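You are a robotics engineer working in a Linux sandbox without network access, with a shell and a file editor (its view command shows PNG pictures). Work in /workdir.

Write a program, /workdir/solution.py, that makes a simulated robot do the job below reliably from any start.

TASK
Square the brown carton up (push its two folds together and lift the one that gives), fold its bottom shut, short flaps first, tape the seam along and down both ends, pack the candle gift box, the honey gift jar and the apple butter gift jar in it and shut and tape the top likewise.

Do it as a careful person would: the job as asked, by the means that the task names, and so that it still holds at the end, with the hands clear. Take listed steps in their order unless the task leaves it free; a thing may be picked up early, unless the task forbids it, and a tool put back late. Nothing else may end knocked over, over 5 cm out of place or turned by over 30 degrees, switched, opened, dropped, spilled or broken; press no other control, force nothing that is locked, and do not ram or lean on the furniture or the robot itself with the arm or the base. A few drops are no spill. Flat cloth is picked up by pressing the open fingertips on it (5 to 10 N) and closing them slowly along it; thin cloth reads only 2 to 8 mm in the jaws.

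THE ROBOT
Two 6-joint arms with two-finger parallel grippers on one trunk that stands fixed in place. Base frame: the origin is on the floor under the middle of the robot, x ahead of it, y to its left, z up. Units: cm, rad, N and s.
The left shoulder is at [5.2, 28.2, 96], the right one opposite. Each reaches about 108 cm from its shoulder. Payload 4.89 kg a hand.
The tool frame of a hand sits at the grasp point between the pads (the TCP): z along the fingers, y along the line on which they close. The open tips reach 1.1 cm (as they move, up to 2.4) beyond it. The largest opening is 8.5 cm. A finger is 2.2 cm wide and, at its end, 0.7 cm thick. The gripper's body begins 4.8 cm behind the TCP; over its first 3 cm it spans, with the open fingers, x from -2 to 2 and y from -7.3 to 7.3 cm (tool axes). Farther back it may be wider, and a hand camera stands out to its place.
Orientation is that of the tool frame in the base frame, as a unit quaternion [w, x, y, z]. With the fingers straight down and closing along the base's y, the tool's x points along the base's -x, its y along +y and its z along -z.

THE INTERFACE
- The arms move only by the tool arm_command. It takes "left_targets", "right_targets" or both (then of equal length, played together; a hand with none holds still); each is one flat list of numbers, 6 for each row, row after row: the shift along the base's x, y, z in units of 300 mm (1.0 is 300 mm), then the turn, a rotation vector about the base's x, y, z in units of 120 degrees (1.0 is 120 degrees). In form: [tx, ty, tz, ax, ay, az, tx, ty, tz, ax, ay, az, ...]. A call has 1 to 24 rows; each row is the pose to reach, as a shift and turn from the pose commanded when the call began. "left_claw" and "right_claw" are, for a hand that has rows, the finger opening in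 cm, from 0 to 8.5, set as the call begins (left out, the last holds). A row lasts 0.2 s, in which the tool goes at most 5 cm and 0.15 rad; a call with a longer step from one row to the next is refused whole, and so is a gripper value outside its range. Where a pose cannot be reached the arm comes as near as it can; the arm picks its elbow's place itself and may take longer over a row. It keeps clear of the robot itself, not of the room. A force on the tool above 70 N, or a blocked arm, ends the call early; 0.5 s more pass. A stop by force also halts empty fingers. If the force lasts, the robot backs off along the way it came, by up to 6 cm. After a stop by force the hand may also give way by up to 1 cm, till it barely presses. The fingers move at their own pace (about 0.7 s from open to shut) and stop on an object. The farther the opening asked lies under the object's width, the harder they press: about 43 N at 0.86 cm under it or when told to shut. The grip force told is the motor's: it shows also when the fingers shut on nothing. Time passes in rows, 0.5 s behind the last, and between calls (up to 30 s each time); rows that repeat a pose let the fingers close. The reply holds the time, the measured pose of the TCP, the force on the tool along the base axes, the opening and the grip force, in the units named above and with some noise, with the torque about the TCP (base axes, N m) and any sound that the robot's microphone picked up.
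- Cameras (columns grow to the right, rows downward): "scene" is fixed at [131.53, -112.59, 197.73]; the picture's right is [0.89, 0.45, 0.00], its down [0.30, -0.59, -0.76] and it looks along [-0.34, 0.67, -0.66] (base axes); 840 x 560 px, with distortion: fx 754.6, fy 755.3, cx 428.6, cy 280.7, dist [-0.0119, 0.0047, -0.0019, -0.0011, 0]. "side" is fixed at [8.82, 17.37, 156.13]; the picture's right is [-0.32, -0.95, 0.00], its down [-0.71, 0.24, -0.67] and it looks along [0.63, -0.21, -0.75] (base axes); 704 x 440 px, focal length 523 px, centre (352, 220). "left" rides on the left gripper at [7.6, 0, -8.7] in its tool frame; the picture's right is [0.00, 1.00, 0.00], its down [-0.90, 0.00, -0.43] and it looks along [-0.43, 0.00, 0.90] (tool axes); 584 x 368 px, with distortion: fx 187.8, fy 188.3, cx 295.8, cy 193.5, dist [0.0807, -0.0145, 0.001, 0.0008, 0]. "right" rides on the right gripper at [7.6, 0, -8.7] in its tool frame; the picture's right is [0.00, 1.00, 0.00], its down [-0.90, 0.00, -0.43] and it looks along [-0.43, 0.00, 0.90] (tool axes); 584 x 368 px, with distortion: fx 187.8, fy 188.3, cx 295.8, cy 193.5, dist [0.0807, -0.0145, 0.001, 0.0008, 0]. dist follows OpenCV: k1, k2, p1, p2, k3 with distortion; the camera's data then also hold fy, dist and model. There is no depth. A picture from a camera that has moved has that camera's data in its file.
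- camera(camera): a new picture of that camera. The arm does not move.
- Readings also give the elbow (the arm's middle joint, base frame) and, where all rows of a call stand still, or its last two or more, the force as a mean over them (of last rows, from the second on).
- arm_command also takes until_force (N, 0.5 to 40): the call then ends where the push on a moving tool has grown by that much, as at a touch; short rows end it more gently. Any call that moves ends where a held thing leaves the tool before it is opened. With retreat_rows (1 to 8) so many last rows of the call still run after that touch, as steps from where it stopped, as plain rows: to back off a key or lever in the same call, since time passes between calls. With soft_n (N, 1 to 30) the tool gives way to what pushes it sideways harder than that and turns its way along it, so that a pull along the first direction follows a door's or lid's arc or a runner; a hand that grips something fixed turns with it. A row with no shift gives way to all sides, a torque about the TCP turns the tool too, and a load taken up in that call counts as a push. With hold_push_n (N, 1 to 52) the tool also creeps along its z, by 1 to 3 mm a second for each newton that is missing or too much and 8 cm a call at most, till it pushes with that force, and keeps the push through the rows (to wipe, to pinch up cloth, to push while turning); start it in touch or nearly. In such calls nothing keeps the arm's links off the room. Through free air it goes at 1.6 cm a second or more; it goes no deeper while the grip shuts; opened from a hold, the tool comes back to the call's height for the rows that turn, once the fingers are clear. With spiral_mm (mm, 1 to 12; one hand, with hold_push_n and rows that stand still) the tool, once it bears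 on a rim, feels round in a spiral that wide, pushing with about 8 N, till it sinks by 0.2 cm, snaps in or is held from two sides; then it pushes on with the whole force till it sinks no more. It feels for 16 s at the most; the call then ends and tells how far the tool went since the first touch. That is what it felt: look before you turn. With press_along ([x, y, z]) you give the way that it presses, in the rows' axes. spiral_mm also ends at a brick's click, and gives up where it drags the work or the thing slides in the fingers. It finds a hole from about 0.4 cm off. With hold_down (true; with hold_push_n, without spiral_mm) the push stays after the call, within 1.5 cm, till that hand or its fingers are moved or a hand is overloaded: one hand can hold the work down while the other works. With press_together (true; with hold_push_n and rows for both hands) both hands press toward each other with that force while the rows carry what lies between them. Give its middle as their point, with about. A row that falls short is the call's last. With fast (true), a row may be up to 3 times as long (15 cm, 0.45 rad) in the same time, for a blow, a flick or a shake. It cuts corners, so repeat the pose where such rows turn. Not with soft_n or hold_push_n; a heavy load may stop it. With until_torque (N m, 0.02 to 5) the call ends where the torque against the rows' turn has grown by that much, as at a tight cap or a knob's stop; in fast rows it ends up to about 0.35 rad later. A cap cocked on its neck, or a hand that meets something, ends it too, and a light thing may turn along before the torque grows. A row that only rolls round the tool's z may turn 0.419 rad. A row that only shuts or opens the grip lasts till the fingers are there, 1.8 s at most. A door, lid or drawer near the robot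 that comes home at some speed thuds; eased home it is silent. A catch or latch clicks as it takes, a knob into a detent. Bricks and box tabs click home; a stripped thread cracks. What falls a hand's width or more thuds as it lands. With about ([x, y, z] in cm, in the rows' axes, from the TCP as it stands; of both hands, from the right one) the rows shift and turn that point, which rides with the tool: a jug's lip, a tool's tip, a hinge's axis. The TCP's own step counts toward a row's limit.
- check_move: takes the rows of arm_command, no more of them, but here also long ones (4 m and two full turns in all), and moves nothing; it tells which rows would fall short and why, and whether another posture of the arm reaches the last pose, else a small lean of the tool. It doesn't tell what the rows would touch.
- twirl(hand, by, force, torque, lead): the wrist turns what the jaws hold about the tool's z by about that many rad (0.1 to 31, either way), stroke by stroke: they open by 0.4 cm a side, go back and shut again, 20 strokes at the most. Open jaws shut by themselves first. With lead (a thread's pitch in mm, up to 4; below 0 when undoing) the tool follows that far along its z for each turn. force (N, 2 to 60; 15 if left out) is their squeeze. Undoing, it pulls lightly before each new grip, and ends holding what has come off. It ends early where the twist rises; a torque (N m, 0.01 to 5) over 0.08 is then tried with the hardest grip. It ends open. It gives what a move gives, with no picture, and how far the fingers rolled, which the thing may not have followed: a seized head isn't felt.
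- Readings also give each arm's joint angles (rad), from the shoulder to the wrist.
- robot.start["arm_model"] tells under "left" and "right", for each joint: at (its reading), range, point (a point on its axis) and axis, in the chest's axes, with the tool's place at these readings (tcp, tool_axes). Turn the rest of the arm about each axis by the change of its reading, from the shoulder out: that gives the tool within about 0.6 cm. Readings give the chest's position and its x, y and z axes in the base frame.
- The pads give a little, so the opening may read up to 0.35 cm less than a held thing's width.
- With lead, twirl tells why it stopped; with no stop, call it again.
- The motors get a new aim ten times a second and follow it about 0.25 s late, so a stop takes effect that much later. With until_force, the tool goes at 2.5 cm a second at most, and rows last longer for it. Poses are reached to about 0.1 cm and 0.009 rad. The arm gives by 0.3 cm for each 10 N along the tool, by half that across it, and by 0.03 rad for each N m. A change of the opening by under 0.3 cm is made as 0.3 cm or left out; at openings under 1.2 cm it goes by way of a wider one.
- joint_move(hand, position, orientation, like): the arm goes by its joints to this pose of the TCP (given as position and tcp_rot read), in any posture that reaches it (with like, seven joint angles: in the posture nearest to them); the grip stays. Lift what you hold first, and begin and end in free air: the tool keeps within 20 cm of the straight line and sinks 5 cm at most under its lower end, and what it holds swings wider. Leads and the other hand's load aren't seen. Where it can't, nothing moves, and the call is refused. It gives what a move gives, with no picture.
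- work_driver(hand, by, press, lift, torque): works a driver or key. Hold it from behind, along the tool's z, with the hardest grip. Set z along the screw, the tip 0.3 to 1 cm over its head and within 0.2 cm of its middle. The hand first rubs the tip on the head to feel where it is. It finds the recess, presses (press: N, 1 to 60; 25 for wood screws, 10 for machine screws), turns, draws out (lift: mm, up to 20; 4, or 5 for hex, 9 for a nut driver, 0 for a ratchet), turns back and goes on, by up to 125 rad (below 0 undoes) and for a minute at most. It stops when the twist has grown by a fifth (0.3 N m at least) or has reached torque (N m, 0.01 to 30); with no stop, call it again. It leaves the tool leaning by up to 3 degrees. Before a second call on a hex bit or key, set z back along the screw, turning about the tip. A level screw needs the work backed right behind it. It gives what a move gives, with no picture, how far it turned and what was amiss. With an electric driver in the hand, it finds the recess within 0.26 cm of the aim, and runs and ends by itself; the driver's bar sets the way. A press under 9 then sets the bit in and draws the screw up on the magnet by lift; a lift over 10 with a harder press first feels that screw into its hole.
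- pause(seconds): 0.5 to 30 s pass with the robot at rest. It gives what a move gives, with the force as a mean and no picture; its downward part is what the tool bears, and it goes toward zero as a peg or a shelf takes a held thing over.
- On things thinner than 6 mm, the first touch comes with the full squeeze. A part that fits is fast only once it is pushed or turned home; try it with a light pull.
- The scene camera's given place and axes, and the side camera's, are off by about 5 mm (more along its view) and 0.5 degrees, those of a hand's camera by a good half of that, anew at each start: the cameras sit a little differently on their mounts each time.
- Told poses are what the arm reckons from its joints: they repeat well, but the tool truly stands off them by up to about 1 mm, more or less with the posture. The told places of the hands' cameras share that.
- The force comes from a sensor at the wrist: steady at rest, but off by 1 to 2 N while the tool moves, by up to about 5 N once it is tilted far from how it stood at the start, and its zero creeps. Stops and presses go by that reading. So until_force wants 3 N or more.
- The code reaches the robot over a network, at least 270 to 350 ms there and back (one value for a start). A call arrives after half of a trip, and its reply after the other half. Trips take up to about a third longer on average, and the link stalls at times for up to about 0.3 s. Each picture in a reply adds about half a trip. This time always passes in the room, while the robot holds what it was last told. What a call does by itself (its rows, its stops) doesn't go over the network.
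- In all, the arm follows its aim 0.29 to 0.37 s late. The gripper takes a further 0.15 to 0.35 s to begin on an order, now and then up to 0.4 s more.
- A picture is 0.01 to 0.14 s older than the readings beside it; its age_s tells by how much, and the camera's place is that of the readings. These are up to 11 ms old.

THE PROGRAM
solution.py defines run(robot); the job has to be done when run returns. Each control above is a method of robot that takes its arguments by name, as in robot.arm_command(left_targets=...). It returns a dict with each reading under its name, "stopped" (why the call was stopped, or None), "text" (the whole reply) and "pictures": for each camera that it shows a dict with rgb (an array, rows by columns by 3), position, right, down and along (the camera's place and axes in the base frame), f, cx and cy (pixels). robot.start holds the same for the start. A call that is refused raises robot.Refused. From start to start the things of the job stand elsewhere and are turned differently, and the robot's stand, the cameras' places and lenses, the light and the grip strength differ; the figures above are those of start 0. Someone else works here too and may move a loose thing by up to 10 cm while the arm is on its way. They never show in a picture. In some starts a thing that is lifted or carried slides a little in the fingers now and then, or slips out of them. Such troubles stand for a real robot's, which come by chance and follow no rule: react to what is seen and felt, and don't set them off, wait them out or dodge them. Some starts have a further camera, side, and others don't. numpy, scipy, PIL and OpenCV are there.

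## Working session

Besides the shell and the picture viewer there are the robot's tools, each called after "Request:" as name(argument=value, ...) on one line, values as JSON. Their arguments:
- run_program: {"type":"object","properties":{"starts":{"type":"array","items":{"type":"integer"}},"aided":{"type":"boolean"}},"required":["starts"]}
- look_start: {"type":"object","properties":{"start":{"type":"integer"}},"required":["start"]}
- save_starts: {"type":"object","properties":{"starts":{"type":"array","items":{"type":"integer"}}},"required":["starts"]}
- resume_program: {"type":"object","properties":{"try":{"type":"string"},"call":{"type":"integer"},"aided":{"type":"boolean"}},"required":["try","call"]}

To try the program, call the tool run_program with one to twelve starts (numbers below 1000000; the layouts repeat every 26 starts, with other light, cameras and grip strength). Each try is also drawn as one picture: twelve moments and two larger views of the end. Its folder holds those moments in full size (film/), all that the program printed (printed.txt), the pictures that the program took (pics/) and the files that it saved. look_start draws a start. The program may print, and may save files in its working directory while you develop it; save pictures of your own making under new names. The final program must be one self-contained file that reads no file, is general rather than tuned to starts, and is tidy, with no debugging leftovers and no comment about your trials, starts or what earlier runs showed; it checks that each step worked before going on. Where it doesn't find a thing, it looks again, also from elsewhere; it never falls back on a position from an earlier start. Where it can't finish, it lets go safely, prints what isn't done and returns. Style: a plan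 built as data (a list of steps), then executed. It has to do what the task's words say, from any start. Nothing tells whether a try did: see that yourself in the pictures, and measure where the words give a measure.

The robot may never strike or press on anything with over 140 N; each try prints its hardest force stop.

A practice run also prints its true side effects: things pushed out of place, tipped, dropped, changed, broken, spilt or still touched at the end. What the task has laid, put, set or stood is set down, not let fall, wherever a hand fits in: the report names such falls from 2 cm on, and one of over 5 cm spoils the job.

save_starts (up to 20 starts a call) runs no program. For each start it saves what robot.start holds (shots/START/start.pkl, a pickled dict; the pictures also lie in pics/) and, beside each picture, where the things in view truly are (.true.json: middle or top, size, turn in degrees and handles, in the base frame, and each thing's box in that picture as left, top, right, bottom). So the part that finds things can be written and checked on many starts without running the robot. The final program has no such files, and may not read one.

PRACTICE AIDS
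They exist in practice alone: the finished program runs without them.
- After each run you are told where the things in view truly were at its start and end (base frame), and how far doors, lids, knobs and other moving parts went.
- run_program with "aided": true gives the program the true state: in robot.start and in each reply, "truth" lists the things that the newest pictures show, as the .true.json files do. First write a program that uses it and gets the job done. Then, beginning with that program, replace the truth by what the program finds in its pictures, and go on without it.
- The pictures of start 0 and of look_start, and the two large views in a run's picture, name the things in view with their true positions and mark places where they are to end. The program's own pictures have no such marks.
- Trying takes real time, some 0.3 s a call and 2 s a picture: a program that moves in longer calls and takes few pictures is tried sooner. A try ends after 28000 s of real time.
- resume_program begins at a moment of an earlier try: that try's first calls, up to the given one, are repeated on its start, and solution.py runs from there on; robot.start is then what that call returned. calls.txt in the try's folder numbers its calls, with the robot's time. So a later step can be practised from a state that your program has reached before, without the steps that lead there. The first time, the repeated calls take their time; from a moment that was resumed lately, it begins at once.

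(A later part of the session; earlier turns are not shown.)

View /workdir/tmp/a.png

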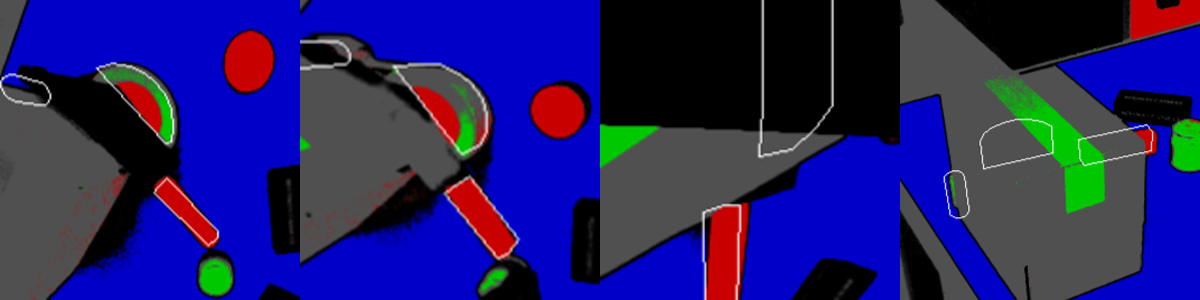

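```bash
cd /workdir; ls; ls src dev tmp runs | head -150; wc src/*
```

```text
dev
pics
runs
shots
solution.py
src
src_053
start0
tmp
dev:
b.sh
col.py
crop.py
d1.py
dbg.py
e1.py
e10.py
e11.py
e12.py
e13.py
e14.py
e15.py
e16.py
e17.py
e18.py
e19.py
e2.py
e20.py
e21.py
e22.py
e23.py
e24.py
e3.py
e4.py
e5.py
e6.py
e7.py
e8.py
e9.py
ed.py
f.sh
fl.py
geo.py
gun.py
gunlist.py
kin.py
lg.sh
lib.sh
mk.sh
ortho_all.py
p.sh
rig.py
s.sh
sheet.py
spy.py
st.py
t.py
tab.py
x1.py

runs:
003_start4
004_start4
005_start0
006_start18
007_start18
008_start18
009_start19
009_start9
010_start18
011_start18
012_start18
013_start18
014_start18
015_start18
016_start18
017_start18
018_start18
019_start18
020_start18
021_start18
022_start18
023_start18
024_start18
025_start18
026_start18
027_start18
028_start18
029_start18
030_start18
031_start18
032_start18
033_start18
034_start18
035_start18
036_start18
037_start18
038_start18
039_start18
040_start18
041_start18
042_start18
043_start18
044_start18
045_start18
046_start18
047_start6
048_start9
049_start0
050_start0
051_start0
052_start0
052_start13
052_start14
052_start9
053_start0
053_start1
053_start13
053_start14
054_start13
054_start2
054_start3
054_start4
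054_start5
054_start6
055_start10
055_start11
055_start12
055_start13
055_start15
055_start7
055_start8
055_start9
056_start16
056_start17
056_start18
056_start19
056_start20
056_start21
056_start22
056_start23
056_start24
056_start25

src:
1_base.py
2_arms.py
3_sight.py
4_bench.py
5_eyes.py
6_poses.py
7_carton.py
8_gifts.py
9_plan.py

tmp:
a.png
b.png
  152   554  4080 src/1_base.py
  279  1862 14182 src/2_arms.py
  239  1644 13280 src/3_sight.py
   84   441  4197 src/4_bench.py
  112   619  5709 src/5_eyes.py
  260  1755 13857 src/6_poses.py
  195  1124 10634 src/7_carton.py
  268  1666 14325 src/8_gifts.py
   61   253  2871 src/9_plan.py
 1650  9918 83135 total
```

```bash
cd /workdir; cat src/1_* src/2_*
```

```text
"""Makes up a flat carton, tapes its bottom, packs three gifts in it and tapes its top.

Lengths are in cm and forces in N. Angles are in degrees, but for joint angles and the size of rows (rad).
"""
import itertools
import math
import re
from collections import namedtuple
from functools import partial

import cv2
import numpy as np
from scipy.spatial.transform import Rotation

HANDS = ('left', 'right')
UP = np.array([0.0, 0.0, 1.0])
TABLE = 74.0

# The carton: half its inside length and width, the height of its walls, the length of its flaps, its board.
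HALF_LENGTH, HALF_WIDTH, WALL, FLAP, BOARD = 11.0, 7.5, 11.1, 7.5, 0.35
HALF_TUBE = WALL / 2 + FLAP
HALF_FLAT = HALF_LENGTH + HALF_WIDTH + 0.1
END = HALF_LENGTH + BOARD
SIDE = HALF_WIDTH + BOARD


class Trouble(Exception):
    """Something did not work; the step may be tried again."""


class Jammed(Trouble):
    """Flaps have caught on something."""


class Slipped(Trouble):
    """What a hand held has moved in its fingers or left them."""


# ---------------------------------------------------------------- geometry

Pose = namedtuple('Pose', 'p R')


def vec(*parts):
    return np.array(parts, float)


def norm(v):
    return float(np.linalg.norm(v))


def unit(v):
    return v / norm(v)


def cos(angle):
    return math.cos(math.radians(angle))


def sin(angle):
    return math.sin(math.radians(angle))


def wrap(angle, period=360.0):
    return (angle + period / 2) % period - period / 2


def heading(yaw):
    return vec(cos(yaw), sin(yaw), 0)


def bearing(v):
    return math.degrees(math.atan2(v[1], v[0]))


def cross(a, b):
    return vec(a[1] * b[2] - a[2] * b[1], a[2] * b[0] - a[0] * b[2], a[0] * b[1] - a[1] * b[0])


def spin(axis, angle):
    return Rotation.from_rotvec(axis * math.radians(angle)).as_matrix()


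def twist(before, after):
    """The rotation vector that takes one orientation to the other."""
    return Rotation.from_matrix(after @ before.T).as_rotvec()


def frame(z, x):
    """The orientation with this z axis and its x axis as near to x as can be."""
    z = unit(z)
    x = unit(x - z * (x @ z))
    return np.column_stack([x, cross(z, x), z])


def moved(pose, shift):
    return Pose(pose.p + shift, pose.R)


def lifted(poses, height):
    return {hand: moved(pose, UP * height) for hand, pose in poses.items()}


def ramp(value, low, high):
    return np.clip((value - low) / (high - low), 0, 1)


def climb(score, state, scales, limits, stride, finest):
    """Changes one number of the state at a time, in ever finer strides, for as long as the score grows."""
    best = score(state)
    while stride >= finest:
        before = best
        for index, sign in itertools.product(range(len(state)), (1, -1)):
            while True:
                trial = state.copy()
                trial[index] += sign * stride * scales[index]
                value = score(trial) if limits[index][0] <= trial[index] <= limits[index][1] else -math.inf
                if value <= best + 1e-5:
                    break
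                state, best = trial, value
        if best < before + 1e-3:
            stride /= 2
    return state


class Spot:
    """A place on the table with a heading: u runs along it, v to its left."""

    def __init__(self, x, y, yaw=0.0):
        self.p, self.yaw = vec(x, y, TABLE), yaw
        self.u, self.v = heading(yaw), heading(yaw + 90)
        self.axes = np.array([self.u, self.v, UP])

    def at(self, u=0.0, v=0.0, z=0.0):
        return self.p + vec(u, v, z) @ self.axes

    def world(self, points):
        return self.p + np.asarray(points) @ self.axes

    def local(self, points):
        return (points - self.p) @ self.axes.T

    def step(self, u=0.0, v=0.0, yaw=0.0):
        return Spot(*self.at(u, v)[:2], self.yaw + yaw)

    def toward(self, other, share):
        return Spot(*(self.p + (other.p - self.p) * share)[:2], self.yaw + wrap(other.yaw - self.yaw) * share)

    def near(self, other, distance, angle=180.0):
        return norm(other.p - self.p) <= distance and abs(wrap(other.yaw - self.yaw)) <= angle


# ---------------------------------------------------------------- a model of the arms

SHOULDER = vec(6, -42, 96)
UPPER_ARM, FOREARM, WRIST_ASIDE, WRIST_AHEAD, TOOL = 42.5, 39.2, 13.4, 10.0, 24.2
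JOINT_RANGE = np.array([[-2.96, 2.96], [-1.65, 1.95], [-1.0, 2.86], [-1.15, 4.76], [0.15, 2.96], [-3.05, 3.05]])
MIRROR = {'right': np.eye(3), 'left': np.diag([1.0, -1.0, 1.0])}
EYE = vec(7.6, 0, -8.7)
ARM_BALLS = 18
HAND_BALLS = np.array([(0, 0, -25.7, 4.5), (0, 0, -20, 4.3), (0, 0, -15, 4.0), (0, 0, -11, 4.0), (7.8, 0, -9.5, 2.6),
                       (-4, 0, -10, 2.6), (0, 4.5, -5.5, 2.6), (0, -4.5, -5.5, 2.6), (0, 3, 0, 2.0), (0, -3, 0, 2.0)])


def tip_reach(opening):
    """How far the fingertips stand beyond the TCP."""
    return float(np.interp(opening, [0, 3, 5, 7, 8.5], [2.4, 2.3, 2.05, 1.6, 1.1]))


def touching(point, normal, R, opening):
    """The pose in which the fingertips just touch a surface at this point."""
    facing = R.T @ normal
    clear = 1.1 * abs(facing[0]) + (opening / 2 + 0.7) * abs(facing[1])
    return Pose(point - R[:, 2] * tip_reach(opening) + normal * clear, R)


def joints(hand, pose):
    """The joint angles for a pose (the left arm as the right one's mirror image) and the room left, in cm."""
    mirror = MIRROR[hand]
    x, z = mirror @ pose.R[:, 0], mirror @ pose.R[:, 2]
    wrist = mirror @ pose.p - TOOL * z - SHOULDER
    pan = math.atan2(wrist[1], wrist[0]) - math.asin(min(1.0, WRIST_ASIDE / math.hypot(wrist[0], wrist[1])))
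    ahead, beside = vec(math.cos(pan), math.sin(pan), 0), vec(-math.sin(pan), math.cos(pan), 0)
    pitch = math.atan2(-(z @ ahead), -z[2])
    link = ahead * math.cos(pitch) - UP * math.sin(pitch)
    out, high = (wrist - WRIST_AHEAD * link) @ ahead, wrist[2] - WRIST_AHEAD * link[2]
    span = math.hypot(out, high)
    elbow = math.acos(max(-1.0, min(1.0, (span ** 2 - UPPER_ARM ** 2 - FOREARM ** 2) / (2 * UPPER_ARM * FOREARM))))
    lift = math.atan2(out, high) - math.atan2(FOREARM * math.sin(elbow), UPPER_ARM + FOREARM * math.cos(elbow))
    q = vec(pan, lift, elbow, (lift + elbow - pitch + 1.33) % math.tau - 1.33,
            math.acos(max(-1.0, min(1.0, z @ beside))), math.atan2(cross(x, link) @ z, -link @ x))
    to_limit = min((q - JOINT_RANGE[:, 0]).min(), (JOINT_RANGE[:, 1] - q).min())
    return q, min(UPPER_ARM + FOREARM - span, 25 * to_limit)


def room(hand, *poses):
    return min(joints(hand, pose)[1] for pose in poses)


def body(hand, q, load=()):
    """The tool's pose at these joint angles, and balls (x, y, z, radius) that cover the arm, hand and load."""
    ahead, beside = vec(math.cos(q[0]), math.sin(q[0]), 0), vec(-math.sin(q[0]), math.cos(q[0]), 0)
    pitch = q[1] + q[2] - q[3]
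    link = ahead * math.cos(pitch) - UP * math.sin(pitch)
    elbow = SHOULDER + UPPER_ARM * (ahead * math.sin(q[1]) + UP * math.cos(q[1]))
    wrist = elbow + FOREARM * (ahead * math.sin(q[1] + q[2]) + UP * math.cos(q[1] + q[2]))
    z = beside * math.cos(q[4]) - math.sin(q[4]) * (ahead * math.sin(pitch) + UP * math.cos(pitch))
    x = -link * math.cos(q[5]) - cross(z, link) * math.sin(q[5])
    mirror = MIRROR[hand]
    pose = Pose(mirror @ (wrist + WRIST_AHEAD * link + WRIST_ASIDE * beside + TOOL * z), frame(mirror @ z, mirror @ x))
    arm = [(*(SHOULDER + (elbow - SHOULDER) * k + 13.8 * beside), 6.2) for k in (0, 0.25, 0.5, 0.75, 1.0)]
    arm += [(*point, 6.2) for point in (SHOULDER, elbow, elbow + 6 * beside)]
    arm += [(*(elbow + (wrist - elbow) * k + 0.7 * beside), 4.5) for k in (0.2, 0.36, 0.52, 0.68, 0.84)]
    arm += [(*(wrist + k * beside), 4.5) for k in (-1.5, 4, 9)]
    arm += [(*(wrist + WRIST_ASIDE * beside + k * link), 4.5) for k in (-1.5, 4)]
    arm, tool = np.array(arm), np.array([*HAND_BALLS, *load])
    arm[:, :3] = arm[:, :3] @ mirror
    tool[:, :3] = pose.p + tool[:, :3] @ pose.R.T
    return pose, np.vstack([arm, tool])


def arm_gap(one, other):
    """The room between two arms' balls, beyond what the robot keeps free by itself."""
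    distance = np.linalg.norm(one[:, None, :3] - other[None, :, :3], axis=2)
    return float((distance - one[:, None, 3] - other[None, :, 3]).min()) - 3.0


def within_reach(hand, pose):
    """The pose, drawn in toward the shoulder as far as is needed to reach it."""
    inward = unit((MIRROR[hand] @ SHOULDER - pose.p) * vec(1, 1, 0))
    for distance in range(0, 40, 2):
        if joints(hand, moved(pose, inward * distance))[0][2] > 0.35:
            break
    return moved(pose, inward * distance)


def outward(hand, point):
    """The level direction in which this arm points when it reaches for the point."""
    offset = MIRROR[hand] @ point - SHOULDER
    return MIRROR[hand] @ heading(bearing(offset) - math.degrees(math.asin(min(1.0, WRIST_ASIDE / norm(offset[:2])))))


def leaning(direction, tilt):
    """Fingers down but tilted toward a direction, with the camera on the opposite side."""
    return frame(direction * sin(tilt) - UP * cos(tilt), -direction * cos(tilt) - UP * sin(tilt))


def aside(hand):
    """Where a hand waits that has nothing to do."""
    return Pose(MIRROR[hand] @ vec(55, -42, TABLE + 34), leaning(vec(1, 0, 0), 0))


def overlook(hand, point, distance):
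    """A pose from which the hand's camera sees the point from above, clear of the fingers."""
    direction = outward(hand, point)
    for tilt in range(0, 51, 5):
        R = leaning(direction, tilt)
        pose = Pose(point - (R[:, 2] - 0.1 * R[:, 0]) * distance - R @ EYE, R)
        if room(hand, pose) > 2:
            break
    return within_reach(hand, pose)


# ---------------------------------------------------------------- moving the arms

def between(start, goal, count):
    turn = twist(start.R, goal.R)
    return [Pose(start.p + (goal.p - start.p) * k / count, Rotation.from_rotvec(turn * k / count).as_matrix() @ start.R)
            for k in range(1, count + 1)]


def rows_needed(start, goal, step, turn):
    return max(1, math.ceil(norm(goal.p - start.p) / step - 1e-6), math.ceil(norm(twist(start.R, goal.R)) / turn - 1e-6))


class Arms:
    """Both arms, with the poses that they were last told to take."""

    def __init__(self, robot, bench):
        self.robot, self.bench, self.reply = robot, bench, robot.start
        self.aim = {hand: self.pose(hand) for hand in HANDS}
        self.load = {hand: () for hand in HANDS}
        self.heard = ''

    def pose(self, hand):
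        w, x, y, z = self.reply[hand + '_tcp_rot']
        return Pose(vec(*self.reply[hand + '_position']), Rotation.from_quat([x, y, z, w]).as_matrix())

    def force(self, hand):
        return vec(*self.reply[hand + '_contact_force'])

    def opening(self, hand):
        return self.reply[hand + '_grip_width']

    def holds(self, hand):
        return self.opening(hand) > 1.2 and self.reply[hand + '_grip_force'] > 3

    def take_reply(self, reply):
        self.reply = reply
        self.heard += ' '.join(re.findall(r'heard:.*', reply['text']))
        for hand in HANDS:
            if self.load[hand] and not self.holds(hand):
                self.load[hand] = ()
                raise Slipped(f'the {hand} hand lost what it held')

    def wait(self, seconds):
        self.take_reply(self.robot.pause(seconds=seconds))

    def play(self, paths, claws=None, until=None):
        """Plays rows of poses, as many for each hand. Tells whether a touch of `until` newtons ended them."""
        count, done = len(next(iter(paths.values()))), 0
        extras = {hand + '_claw': float(opening) for hand, opening in (claws or {}).items()}
        while done < count:
            call = dict(extras, until_force=until) if until else dict(extras)
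            for hand, path in paths.items():
                start = self.aim[hand]
                call[hand + '_targets'] = [float(x) for pose in path[done:done + 24]
                                           for x in (*(pose.p - start.p) / 30, *twist(start.R, pose.R) * 3 / math.tau)]
            try:
                reply = self.robot.arm_command(**call)
            except self.robot.Refused as refusal:
                raise Trouble(f'a move was refused: {refusal}')
            self.reply, extras = reply, {}
            stopped, short = reply['stopped'], 'out of reach' in reply['text']
            self.aim.update({hand: path[done:done + 24][-1] for hand, path in paths.items()})
            self.aim.update({hand: self.pose(hand) for hand in (HANDS if stopped else paths if short else ())})
            self.take_reply(reply)
            if stopped and until and 'force on the tool changed' in stopped:
                return True
            if stopped and 'left the tool' not in stopped:
                raise Trouble(f'an arm was stopped: {stopped}')
            if stopped:
                done += max(int(re.search(r'row (\d+)', stopped)[1]) - 1, 0)
            else:
                done += 24
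                if short and any(norm(self.aim[hand].p - path[:done][-1].p) > 0.7 for hand, path in paths.items()):
                    raise Trouble('a pose was out of reach')
        return False

    def move(self, *stations, step=3.0, turn=0.12, claws=None, until=None):
        """Goes on straight lines through stations, each of which gives a pose for one hand or for both."""
        last = {hand: self.aim[hand] for hand in stations[0]}
        paths = {hand: [] for hand in last}
        for station in stations:
            count = max(rows_needed(last[hand], station[hand], step, turn) for hand in last)
            for hand in last:
                paths[hand] += between(last[hand], station[hand], count)
            last = station
        return self.play(paths, claws, until)

    def shift(self, hand, by, **options):
        return self.move({hand: moved(self.aim[hand], by)}, **options)

    def feel(self, hand, by, force=4.0):
        """Goes slowly until the hand touches something, and tells where that was."""
        if not self.shift(hand, by, step=0.3, until=force):
            raise Trouble(f'the {hand} hand did not meet what it felt for')
        return self.aim[hand].p

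    def approach(self, *stations):
        """Goes where nothing should be in the way, and stops if something is."""
        if self.move(*stations, step=0.5, turn=0.04, until=7.0):
            raise Trouble('a hand met something on its way')

    def grip(self, hand, opening, width, load):
        """Shuts the fingers on a thing of this width; the load is given as balls in the tool's frame."""
        self.play({hand: [self.aim[hand]] * 4}, {hand: opening})
        if not self.holds(hand) or abs(self.opening(hand) - width) > 0.7:
            self.release(hand, 8.5)
            raise Trouble(f'the {hand} hand did not get hold of the thing')
        self.load[hand] = load

    def release(self, hand, opening):
        self.load[hand] = ()
        self.play({hand: [self.aim[hand]] * 3}, {hand: opening})

    def back_off(self, hand):
        """Lifts a hand clear of whatever it was at."""
        pose = self.aim[hand]
        if pose.p[2] < TABLE + 32:
            self.move({hand: within_reach(hand, moved(pose, UP * min(TABLE + 32 - pose.p[2], 12)))}, step=1.5)

    def swing(self, hand, goal, opening):
        """Goes by the joints, which turns the wrist whichever way its limits allow."""
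        start, end = joints(hand, self.aim[hand])[0], joints(hand, goal)[0]
        self.move(*({hand: body(hand, q)[0]} for q in np.linspace(start, end, 12)[1:-1]), {hand: goal}, claws={hand: opening})

    def route(self, goals, level, order):
        """Joint angles, row by row, that lead to the goals by way of the given height."""
        now = {hand: joints(hand, self.aim[hand])[0] for hand in HANDS}
        legs = {}
        for hand, goal in goals.items():
            high = [within_reach(hand, moved(pose, UP * (level - pose.p[2]))) if pose.p[2] < level else pose
                    for pose in (self.aim[hand], goal)]
            legs[hand] = [joints(hand, pose)[0] for pose in (*high, goal)]
        steps = [(0, HANDS)] + [(1, hands) for hands in order] + [(2, HANDS)]
        rows = []
        for leg, hands in steps:
            target = {hand: legs[hand][leg] if hand in hands and hand in goals else now[hand] for hand in HANDS}
            count = math.ceil(max(np.abs((target[hand] - now[hand]) * (3, 2.5, 1.5, 1, 1, 0.8)).max() for hand in HANDS) / 0.1)
            rows += [{hand: now[hand] + (target[hand] - now[hand]) * k / count for hand in HANDS} for k in range(1, count + 1)]
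            now = target
        return rows

    def clearance(self, row, hands):
        balls = {hand: body(hand, row[hand], self.load[hand])[1] for hand in HANDS}
        return min(arm_gap(*balls.values()), *(self.bench.headroom(balls[hand]) for hand in hands))

    def travel(self, goals, claws=None):
        """Takes one hand or both to poses in free air, round the other arm and over what is on the table."""
        if min(room(hand, goal) for hand, goal in goals.items()) < 0:
            raise Trouble('a pose is out of reach')
        ends = [{hand: joints(hand, poses.get(hand, self.aim[hand]))[0] for hand in HANDS} for poses in ({}, goals)]
        wanted = min(3.0, *(self.clearance(row, goals) - 0.3 for row in ends))
        orders = [[HANDS], [['left'], ['right']], [['right'], ['left']]] if len(goals) == 2 else [[HANDS]]
        best = -math.inf, None
        for level, order in itertools.product((0, 14, 22, 30, 38, 46), orders):
            rows = self.route(goals, TABLE + level, order)
            clear = min((self.clearance(row, goals) for row in rows[::2]), default=wanted)
            best = max(best, (clear, rows), key=lambda choice: choice[0])
            if clear >= wanted:
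                break
        if best[0] < min(wanted, 0.0) - 1.0:
            if len(goals) == 1:
                return self.travel({hand: goals.get(hand, aside(hand)) for hand in HANDS}, claws)
            raise Trouble('there is no free way for the arms')
        self.move(*({hand: body(hand, row[hand])[0] for hand in goals} for row in best[1][:-1]), goals, goals,
                  step=4.5, turn=0.14, claws=claws)
        self.aim.update({hand: self.pose(hand) for hand in goals})
```

```bash
cd /workdir; cat src/3_* src/4_* src/5_*
```

```text
# ---------------------------------------------------------------- seeing

TABLE_COLOUR = vec(103, 114, 135)
Part = namedtuple('Part', 'look points')
Kind = namedtuple('Kind', 'name shape period least extras bounds', defaults=((), ()))
Match = namedtuple('Match', 'kind spot extras score sound')

# How much a pixel of each colour speaks for or against its belonging to a thing.
LOOKS = {
    'carton': {'card': 1, 'amber': 1, 'table': -1},
    'candles': {'green': 1, 'table': -1, 'amber': -0.5, 'red': -0.5},
    'label': {'pale': 1, 'table': -1},
    'honey': {'amber': 1, 'gleam': 1, 'table': -1, 'green': -0.5},
    'apple butter': {'red': 1, 'table': -1, 'green': -0.5, 'card': -0.3},
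    'red plastic': {'red': 1, 'table': -1, 'card': -0.5, 'amber': -0.3},
    'tape': {'amber': 1, 'table': -0.5, 'card': -0.5, 'red': 0.3},
}


def colour_classes(rgb):
    """For each colour that matters, how surely each pixel has it. The table top serves as the white balance."""
    pixels = rgb.astype(np.float32) + 4
    sample = pixels[::4, ::4].reshape(-1, 3)
    sample = sample[(sample[:, 2] > 1.1 * sample[:, 0]) & (sample[:, 1] > 40) & (sample[:, 1] < 215)]
    if len(sample) > 300:
        gain = TABLE_COLOUR / np.median(sample, axis=0)
        pixels *= np.clip(gain / gain[1], 0.9, 1.1).astype(np.float32)
    r, b = np.log(pixels[..., 0] / pixels[..., 1]), np.log(pixels[..., 2] / pixels[..., 1])
    lit = ramp(pixels.max(axis=2), 25, 50)
    red = ramp(r + 0.5 * np.minimum(b, 0), 0.22, 0.42) * lit
    amber = ramp(-b, 0.48, 0.64) * ramp(r, -0.08, -0.02) * (1 - red) * lit
    return {'red': red, 'amber': amber,
            'card': ramp(r - b, 0.2, 0.42) * ramp(r, 0.05, 0.13) * np.clip(1 - red - amber, 0, 1) * lit,
            'green': ramp(-r, 0.06, 0.16) * ramp(-b, -0.02, 0.1) * lit,
            'table': ramp(b - r, 0.0, 0.18) * ramp(b, 0.02, 0.08) * ramp(r, -0.27, -0.21) * ramp(-r, -0.08, 0.0) * lit,
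            'pale': ramp(pixels.min(axis=2), 120, 160) * ramp(r - b, 0.0, 0.06) * ramp(b - r, -0.4, -0.3),
            'gleam': ramp(pixels[..., :2].min(axis=2), 205, 235) * ramp(-b, 0.12, 0.25) * (1 - amber),
            'blueness': b, 'light': pixels.mean(axis=2)}


class View:
    """A picture, freed of its lens's distortion and sorted into colours."""

    def __init__(self, picture, bench, trust=1.0):
        self.eye, self.bench, self.trust = vec(*picture['position']), bench, trust
        self.axes = np.array([picture['right'], picture['down'], picture['along']], float)
        self.focal, self.centre = vec(picture['f'], picture.get('fy', picture['f'])), vec(picture['cx'], picture['cy'])
        lens = np.array([[self.focal[0], 0, self.centre[0]], [0, self.focal[1], self.centre[1]], [0, 0, 1]])
        rgb = cv2.undistort(np.ascontiguousarray(picture['rgb']), lens, vec(*picture.get('dist', [0] * 5)))
        self.colours, self.size, self.evidences = colour_classes(rgb), vec(*rgb.shape[1::-1]), {}

    def project(self, points):
        """Pixel places of points; those behind the camera land far outside the picture."""
        seen = (points - self.eye) @ self.axes.T
        return np.where(seen[..., 2:] > 1, seen[..., :2] / np.maximum(seen[..., 2:], 1) * self.focal + self.centre, -1e5)

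    def on_level(self, pixels, z):
        """Where the rays through pixels meet a level plane; those that never do land far away."""
        rays = ((pixels - self.centre) / self.focal) @ self.axes[:2] + self.axes[2]
        return self.eye + rays * ((z - self.eye[2]) / np.minimum(rays[..., 2:], -1e-3))

    def sample(self, layer, points):
        """A layer of the picture, read at a grid of points."""
        pixels = self.project(points).astype(np.float32)
        return cv2.remap(layer, pixels[..., 0], pixels[..., 1], cv2.INTER_LINEAR)

    def evidence(self, look):
        """Each pixel's vote. Brown counts for the carton only where the table, not the floor, lies behind it."""
        if look not in self.evidences:
            votes = sum(weight * self.colours[colour] for colour, weight in LOOKS[look].items())
            if look == 'carton':
                pixels = np.dstack(np.meshgrid(np.arange(self.size[0]), np.arange(self.size[1])))
                votes = np.where(self.bench.read(self.bench.plain, self.on_level(pixels, TABLE)), votes, np.minimum(votes, 0))
            self.evidences[look] = votes.astype(np.float32)
        return self.evidences[look]

    def outline(self, parts, border=2):
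        """For each look of a shape: the pixels that it covers, and the votes there."""
        parts = [part for part in parts if part.look in LOOKS]
        corners = [self.project(part.points) for part in parts]
        if min(c.min() for c in corners) < -3000 or max(c.max() for c in corners) > 3000:
            return []
        low = np.maximum(np.vstack(corners).min(axis=0) - border, 0).astype(int)
        high = np.minimum(np.vstack(corners).max(axis=0) + border + 1, self.size).astype(int)
        if (high - low).min() < 4:
            return []
        masks = {}
        for part, points in zip(parts, corners):
            mask = masks.setdefault(part.look, np.zeros((high - low)[::-1], np.uint8))
            cv2.fillConvexPoly(mask, cv2.convexHull(np.round((points - low) * 16).astype(np.int32)), 255, cv2.LINE_AA, 4)
        return [(mask.astype(np.float32) / 255, self.evidence(look)[low[1]:high[1], low[0]:high[0]])
                for look, mask in masks.items()]


def placed(shape, spot, extras=()):
    return [Part(part.look, spot.world(part.points)) for part in shape(*extras)]


def agreement(view, parts):
    """The shares of an outline that speak for it and against it, how much of its colour lies just outside, and its area."""
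    depth = (parts[0].points.mean(axis=0) - view.eye) @ view.axes[2]
    width = int(np.clip(1.5 * view.focal[0] / max(depth, 1), 3, 25))
    layers = view.outline(parts, width + 1)
    area = sum(mask.sum() for mask, _ in layers)
    if area < 20:
        return vec(0, 0, 0, 0)
    whole = np.maximum.reduce([mask for mask, _ in layers])
    rim = cv2.dilate(whole, np.ones((2 * width + 1,) * 2, np.uint8)) - cv2.dilate(whole, np.ones((3, 3), np.uint8))
    return vec(sum((mask * np.maximum(votes, 0)).sum() for mask, votes in layers) / area,
               sum((mask * np.maximum(-votes, 0)).sum() for mask, votes in layers) / area,
               (rim * np.maximum(layers[0][1], 0)).sum() / (rim.sum() + 1e-6), area * (depth / view.focal[0]) ** 2)


def judge(views, kind, spot, extras):
    """How well a thing at this spot agrees with the views in which anything of the spot is to be seen."""
    parts = placed(kind.shape, spot, extras)
    shares = np.array([agreement(view, parts) for view in views])
    weights = [view.trust * min(1.0, 4 * share[:2].sum()) + 1e-6 for view, share in zip(views, shares)]
    filled, missing, spilled, _ = np.average(shares, 0, weights)
    explained = sum(view.trust * share[3] * (share[0] - share[1] - share[2]) for view, share in zip(views, shares))
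    return Match(kind, spot, extras, explained, filled - missing - spilled > max(kind.least, 0.45 * filled))


def fit(views, kind, spot, extras=None, stride=2.0, finest=0.06):
    """Slides, turns and adjusts a shape until its outline lies best on what the views show."""
    extras = kind.extras if extras is None else extras
    areas = [sum(mask.sum() for mask, _ in view.outline(placed(kind.shape, spot, extras))) for view in views]
    used = [(view, view.trust / area) for view, area in zip(views, areas) if area > 20]

    def score(state):
        parts = placed(kind.shape, spot.step(*state[:3]), state[3:])
        return sum(weight * float((mask * votes).sum()) for view, weight in used for mask, votes in view.outline(parts))

    limits = [(-15, 15), (-15, 15), (-90, 90) if kind.period else (0, 0), *kind.bounds]
    state = climb(score, vec(0, 0, 0, *extras), (1, 1, 4, *[8] * len(extras)), limits, stride, finest)
    return judge(views, kind, spot.step(*state[:3]), tuple(state[3:]))


def best_of(matches):
    return max(matches, key=lambda match: (match.sound, match.score))


def search(views, kind, allowed, yaw=0.0):
    """The best fit of a thing anywhere in the allowed cells of the table, turned by half its period at the most."""
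    def rank(match):
        return bool(views[0].bench.read(allowed, match.spot.world(centres[0]))), match.sound, match.score

    parts = kind.shape(*kind.extras)
    centres = [part.points.mean(axis=0) for part in parts[:2] if part.look == parts[0].look]
    cells = Bench.CELLS + UP * centres[0][2]
    votes = sum(view.trust * view.sample(np.maximum(view.evidence(parts[0].look), 0), cells) for view in views)
    votes = cv2.GaussianBlur(votes * allowed, (0, 0), np.ptp(parts[0].points, axis=0)[:2].min() / 3)
    rough = []
    for _ in range(5):
        peak = cells[np.unravel_index(votes.argmax(), votes.shape)]
        votes[np.linalg.norm(cells - peak, axis=2) < 6] = 0
        for centre in centres:
            seeds = [Spot(*peak[:2], yaw + wrap(turn, kind.period or 360)).step(*-centre[:2]) for turn in range(0, kind.period or 1, 12)]
            rough.append(fit(views, kind, max(seeds, key=lambda seed: judge(views, kind, seed, kind.extras).score), finest=0.9))
    best = max(rough, key=rank)
    match = fit(views, kind, best.spot, best.extras, stride=1.0)
    return match._replace(sound=all(rank(match)[:2]))


# ---------------------------------------------------------------- the shapes of the things

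def block(us, vs, zs):
    return np.array(list(itertools.product(us, vs, zs)), float)


def drum(u, v, radius, zs):
    return np.array([(u + radius * cos(a), v + radius * sin(a), z) for a in range(0, 360, 20) for z in zs])


def rigid(*parts):
    return lambda: parts


def tube_shape(angle):
    """The carton lying on a long wall, its end walls at this angle to the table."""
    base = block((-END, END), (-HALF_TUBE, HALF_TUBE), (0,))
    return [Part('carton', np.vstack([base, base + vec(2 * HALF_WIDTH * cos(angle), 0, 2 * HALF_WIDTH * sin(angle) + 2 * BOARD)]))]


def standing_shape(hinge, short_left, short_right, long_near, long_far):
    """The carton standing, with the upper flaps hinged at this height and folded inward by these angles."""
    parts = [Part('carton', block((-END, END), (-SIDE, SIDE), (0.4, hinge)))]
    for sign, short, long in ((-1, short_left, long_near), (1, short_right, long_far)):
        parts.append(Part('carton', np.vstack([block((sign * (END - r * sin(short)),), (-7.3, 7.3), (hinge - 0.3 + r * cos(short),))
                                               for r in (0, FLAP)])))
        parts.append(Part('carton', np.vstack([block((-10.9, 10.9), (sign * (SIDE - r * sin(long)),), (hinge + r * cos(long),))
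                                               for r in (0, FLAP)])))
    return parts


def standing_carton(hinge):
    return Kind('carton', partial(standing_shape, hinge), 180, 0.33, (0, 0, 0, 0), [(-70, 90)] * 4)


# The heights of the upper hinges of the standing carton.
BOTTOM_HINGE, TOP_HINGE = 18.45, 11.2
FLAT = Kind('carton', rigid(Part('carton', block((-HALF_FLAT, HALF_FLAT), (-HALF_TUBE, HALF_TUBE), (0, 1.0)))), 180, 0.45)
TUBE = Kind('carton', tube_shape, 180, 0.33, (85,), [(2, 105)])
LYING = Kind('carton', rigid(Part('carton', block((-END, END), (-HALF_TUBE, WALL / 2 + BOARD), (0, 2 * SIDE)))), 180, 0.3)
BOTTOM_UP, UPRIGHT = standing_carton(BOTTOM_HINGE), standing_carton(TOP_HINGE)

JAR_RADIUS, JAR_HEIGHT = 2.65, 6.0
JAR = drum(0, 0, JAR_RADIUS, (0.3, JAR_HEIGHT))
CANDLES = Kind('candle gift box', rigid(Part('candles', block((-6, 6), (-2.4, 2.4), (0, 3.2))),
                                        Part('label', block((-5, 5), (-1.5, 1.5), (3.2,)))), 180, 0.18)
HONEY = Kind('honey gift jar', rigid(Part('honey', JAR)), 0, 0.18)
APPLE_BUTTER = Kind('apple butter gift jar', rigid(Part('apple butter', JAR)), 0, 0.18)

# The tape gun: its x runs from the middle of the handle toward the roller, its z away from its side plate.
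GUN_HALF_WIDTH, ROLL, ROLLER, ROLLER_RADIUS = 2.9, vec(12.7, 2.9, 0), vec(23.35, -3.45, 0), 1.25
HUB = Part('red plastic', drum(*ROLL[:2], 3.8, (2.4,)))
HANDLE = Part('red plastic', block((-6.2, 6.9), (-1.0, 1.0), (-1.6, 1.6)))
TAPE = Part('tape', drum(*ROLL[:2], 5.65, (-2.4, 2.4)))
NOSE = Part('unseen', drum(*ROLLER[:2], 1.3, (-GUN_HALF_WIDTH, GUN_HALF_WIDTH)))


def resting_gun(roll, pitch, *parts):
    """The gun on the table, rolled about its handle and with its front raised; the parts are those in sight then."""
    R = spin(vec(0, -1, 0), pitch) @ spin(vec(1, 0, 0), roll)
    lowest = min((part.points @ R[2]).min() for part in parts)
    return Kind('tape gun', rigid(*(Part(part.look, part.points @ R.T - UP * lowest) for part in parts)), 360, 0.33)


GUN = resting_gun(0, 0, HUB, HANDLE, TAPE, NOSE)
GUN_PLATE_UP = resting_gun(180, 0, Part('red plastic', np.minimum(HANDLE.points, 4.5)),
                           Part('tape', TAPE.points[TAPE.points[:, 1] > 3]), NOSE)
GUN_ON_ROLL, GUN_ON_ROLLER = resting_gun(-90, 23, HANDLE, TAPE, NOSE), resting_gun(90, 7, HANDLE, TAPE, NOSE)
GUNS = (GUN, GUN_PLATE_UP, GUN_ON_ROLL, GUN_ON_ROLLER)


def extent(match):
    return np.vstack([part.points for part in placed(match.kind.shape, match.spot, match.extras)])


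# ---------------------------------------------------------------- the table and what stands on it

def disc(radius):
    return cv2.getStructuringElement(cv2.MORPH_ELLIPSE, (2 * round(radius) + 1,) * 2)


def depth_inside(mask):
    return cv2.distanceTransform(mask.astype(np.uint8), cv2.DIST_L2, 5)


class Bench:
    """A map of the table in cells of 1 cm, with the height of everything known to stand on it."""
    CORNER = vec(-40, -160)
    CELLS = np.dstack([*np.meshgrid(np.arange(230) + CORNER[0], np.arange(290) + CORNER[1]), np.full((290, 230), TABLE)])
    TALL = 28.0

    def __init__(self):
        self.top = self.plain = np.zeros(self.CELLS.shape[:2], bool)
        self.inset = self.bare = np.zeros(self.top.shape, np.float32)
        self.ground = np.zeros(self.top.shape, np.float32)
        self.things, self.roofs = {}, {}

    def read(self, layer, points):
        cells = np.clip(np.round(points[..., :2] - self.CORNER), 0, vec(*layer.shape[::-1]) - 1).astype(int)
        return layer[cells[..., 1], cells[..., 0]]

    def footprint(self, points):
        mask = np.zeros(self.top.shape, np.uint8)
        cv2.fillConvexPoly(mask, cv2.convexHull(np.round(points[:, :2] - self.CORNER).astype(np.int32)), 1)
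        return mask.astype(bool)

    def find_top(self, views):
        """Takes the outline of the table from the large stretches of its colour."""
        def votes(colour):
            return sum(view.trust * view.sample(view.colours[colour], self.CELLS) for view in views)

        self.bare = votes('table')
        seen = (self.bare > np.maximum(0.25, 0.6 * (votes('card') + votes('red')))).astype(np.uint8)
        _, labels, stats, _ = cv2.connectedComponentsWithStats(cv2.morphologyEx(seen, cv2.MORPH_OPEN, disc(3)))
        large = 1 + np.flatnonzero(stats[1:, cv2.CC_STAT_AREA] > 700)
        if not len(large):
            raise Trouble('the table is not in sight')
        self.top = self.footprint(self.CELLS[np.isin(labels, large)])
        self.inset = depth_inside(self.top) - depth_inside(~self.top)
        self.plain = self.inset > 1

    def find_obstacles(self):
        """Whatever hides the table and is none of the job's things counts as tall, and so does all behind the table."""
        hidden = (self.inset > 1) & (self.bare < 0.25)
        for points in self.things.values():
            hidden &= depth_inside(~self.footprint(points)) > 4
        hidden = cv2.morphologyEx(hidden.astype(np.uint8), cv2.MORPH_OPEN, disc(2)) > 0
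        behind = np.any([self.read(self.top, self.CELLS * share) for share in np.linspace(0.3, 1, 36)], axis=0) & (self.inset <= 1)
        blocked = hidden | (cv2.morphologyEx(behind.astype(np.uint8), cv2.MORPH_OPEN, disc(3)) > 0)
        self.plain = (self.inset > 1) & (depth_inside(~hidden) > 1)
        self.ground = np.where(blocked, np.minimum(2 + 2 * depth_inside(blocked), self.TALL), -40)
        self.roofs = {}

    def note(self, name, points):
        """Keeps where a thing is, by points that span it; with no points, forgets it."""
        self.things.pop(name, None)
        if points is not None:
            self.things[name] = points
        self.roofs = {}

    def heights(self, without=()):
        heights = np.where((self.inset > -3) & ('table' not in without), np.maximum(self.ground, 0), self.ground).astype(np.float32)
        for name, points in self.things.items():
            if name not in without:
                heights[self.footprint(points)] = points[:, 2].max() - TABLE
        return heights

    def headroom(self, balls, without=()):
        """The least room between these balls and anything under or beside them."""
        if without not in self.roofs:
            heights = self.heights(without)
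            self.roofs[without] = np.array([cv2.dilate(heights, disc(radius)) for radius in range(0, 13, 2)])
        radii = np.arange(0, 13, 2)[:, None]
        roofs = np.array([self.read(roof, balls) for roof in self.roofs[without]])
        above = balls[:, 2] - TABLE - roofs
        distance = np.hypot(np.maximum(radii - 1, 0), np.maximum(above, 0)) + np.minimum(above, 0) * (radii == 0)
        return float((distance.min(axis=0) - balls[:, 3]).min())


# ---------------------------------------------------------------- finding the things

GOODS = (CANDLES, HONEY, APPLE_BUTTER)


def printed_end(views, spot):
    """The flat carton's spot, heading for the end with the printed wall: that is the fold which can rise."""
    grid = np.dstack([*np.meshgrid(np.arange(2, 14, 0.15), np.arange(-4.5, 4.5, 0.15)), np.full((60, 80), 1.2)])

    def roughness(way):
        total = 0.0
        for view in views:
            light, card = (view.sample(view.colours[name], way.world(grid)) for name in ('light', 'card'))
            shown = cv2.erode(cv2.blur(card, (9, 9)), disc(4)) > 0.6
            total += float((np.abs(light - cv2.blur(light, (9, 9))) / (light + 10))[shown].sum()) / max(shown.sum(), 1000)
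        return total

    return max((spot, spot.step(yaw=180)), key=roughness)


class Eyes:
    """Finds the things in pictures and keeps where they are."""

    def __init__(self, robot, arms, bench):
        self.robot, self.arms, self.bench = robot, arms, bench
        self.fixed = [camera for camera in robot.start['pictures'] if camera not in HANDS]
        self.known, self.views = {}, []

    def take(self, *cameras):
        return [View(self.robot.camera(camera=camera)['pictures'][camera], self.bench, 1.0 if camera in HANDS else 0.3)
                for camera in cameras]

    def keep(self, match):
        self.known[match.kind.name] = match
        self.bench.note(match.kind.name, extent(match))

    def expect(self, kind, spot, extras=None):
        """Notes where a thing should be now that it has been handled."""
        self.keep(Match(kind, spot, kind.extras if extras is None else extras, 0.0, False))

    def spot(self, kind):
        return self.known[kind.name].spot

    def survey(self, height=46):
        """Pictures of the whole table: of each quarter by a free hand, and by the fixed cameras."""
        cells = Bench.CELLS[self.bench.top & (np.linalg.norm(Bench.CELLS[..., :2], axis=2) < 135)]
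        along = np.linalg.svd(cells - cells.mean(axis=0), full_matrices=False)[2][0]
        quarters = [part.mean(axis=0) for part in np.array_split(cells[np.argsort(cells @ along * along[1])], 4)]
        views = []
        for right, left in ((0, 2), (1, 3)):
            goals = {hand: overlook(hand, quarters[index] - 15 * outward(hand, quarters[index]), height)
                     for hand, index in (('left', left), ('right', right)) if not self.arms.load[hand]}
            self.arms.travel(goals, dict.fromkeys(goals, 8.5))
            views += self.take(*goals)
        return views + self.take(*self.fixed)

    def seek(self, views, *kinds):
        """Looks for a thing, in any of its forms, wherever no other thing is known to be. Tells whether it is found."""
        name, allowed = kinds[0].name, self.bench.inset > -2
        for other, points in self.bench.things.items():
            if other != name:
                allowed = allowed & (depth_inside(~self.bench.footprint(points)) > 1.5)
        yaw = self.known[name].spot.yaw if name in self.known else 0.0
        match = best_of([search(views, kind, allowed, yaw) for kind in kinds])
        if match.sound:
            self.keep(match)
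        return match.sound

    def take_stock(self):
        """Maps the table and finds all that the job needs."""
        views = self.take(*HANDS, *self.fixed)
        self.bench.find_top(views)
        self.bench.find_obstacles()
        for height in (46, 36, 54):
            views += self.survey(height)
            self.bench.find_top(views)
            missing = [kind.name for kind in (FLAT, GUN, *GOODS) if not self.seek(views, kind)]
            if not missing:
                self.bench.find_obstacles()
                self.expect(FLAT, printed_end(views, self.spot(FLAT)))
                return
        raise Trouble('not found: ' + ', '.join(missing))

    def sees_tape(self, spot, top):
        """Whether the last look from both ends shows a strip, unlike the card beside it, all along and down both ends."""
        def contrast(view, track):
            grid = spot.world([[(u, v, z) for v in (-1, 0, 1, -5.5, -4.5, -3.5, 3.5, 4.5, 5.5)] for u, z in track])
            layers = view.sample(view.colours['blueness'], grid), np.log(view.sample(view.colours['light'], grid) + 1)
            return sum(np.abs(np.median(layer[:, :3], axis=1) - np.median(layer[:, 3:], axis=1)) for layer in layers)

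        seam = np.max([contrast(view, [(u, top) for u in range(-10, 11, 2)]) for view in self.views], axis=0)
        tabs = [contrast(view, [(side * END, top - down) for down in (1.5, 2.5, 3.5)]) for view, side in zip(self.views, (-1, 1))]
        print('   tape', seam.min().round(2), np.min(tabs, axis=1).round(2))
        return min(seam.min(), np.min(tabs)) > 0.15

    def inspect(self, stations, *kinds, tolerance=3.0):
        """Looks at a thing from near, from the poses that `stations` gives for it, and follows it if it has moved."""
        for _ in range(4):
            before = self.known[kinds[0].name]
            goals = stations(before)
            self.arms.travel(goals, dict.fromkeys(goals, 8.5))
            views = self.views = self.take(*goals)
            match = best_of([fit(views, kind, before.spot, before.extras if kind is before.kind else None) for kind in kinds])
            if match.sound:
                self.keep(match)
                if match.spot.near(before.spot, tolerance, 12) and match.kind is before.kind:
                    return match
            elif not self.seek(views + self.take(*self.fixed), *kinds):
                self.seek(self.survey(), *kinds)
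        raise Trouble(f'the {kinds[0].name} is not to be seen as it should be')
```

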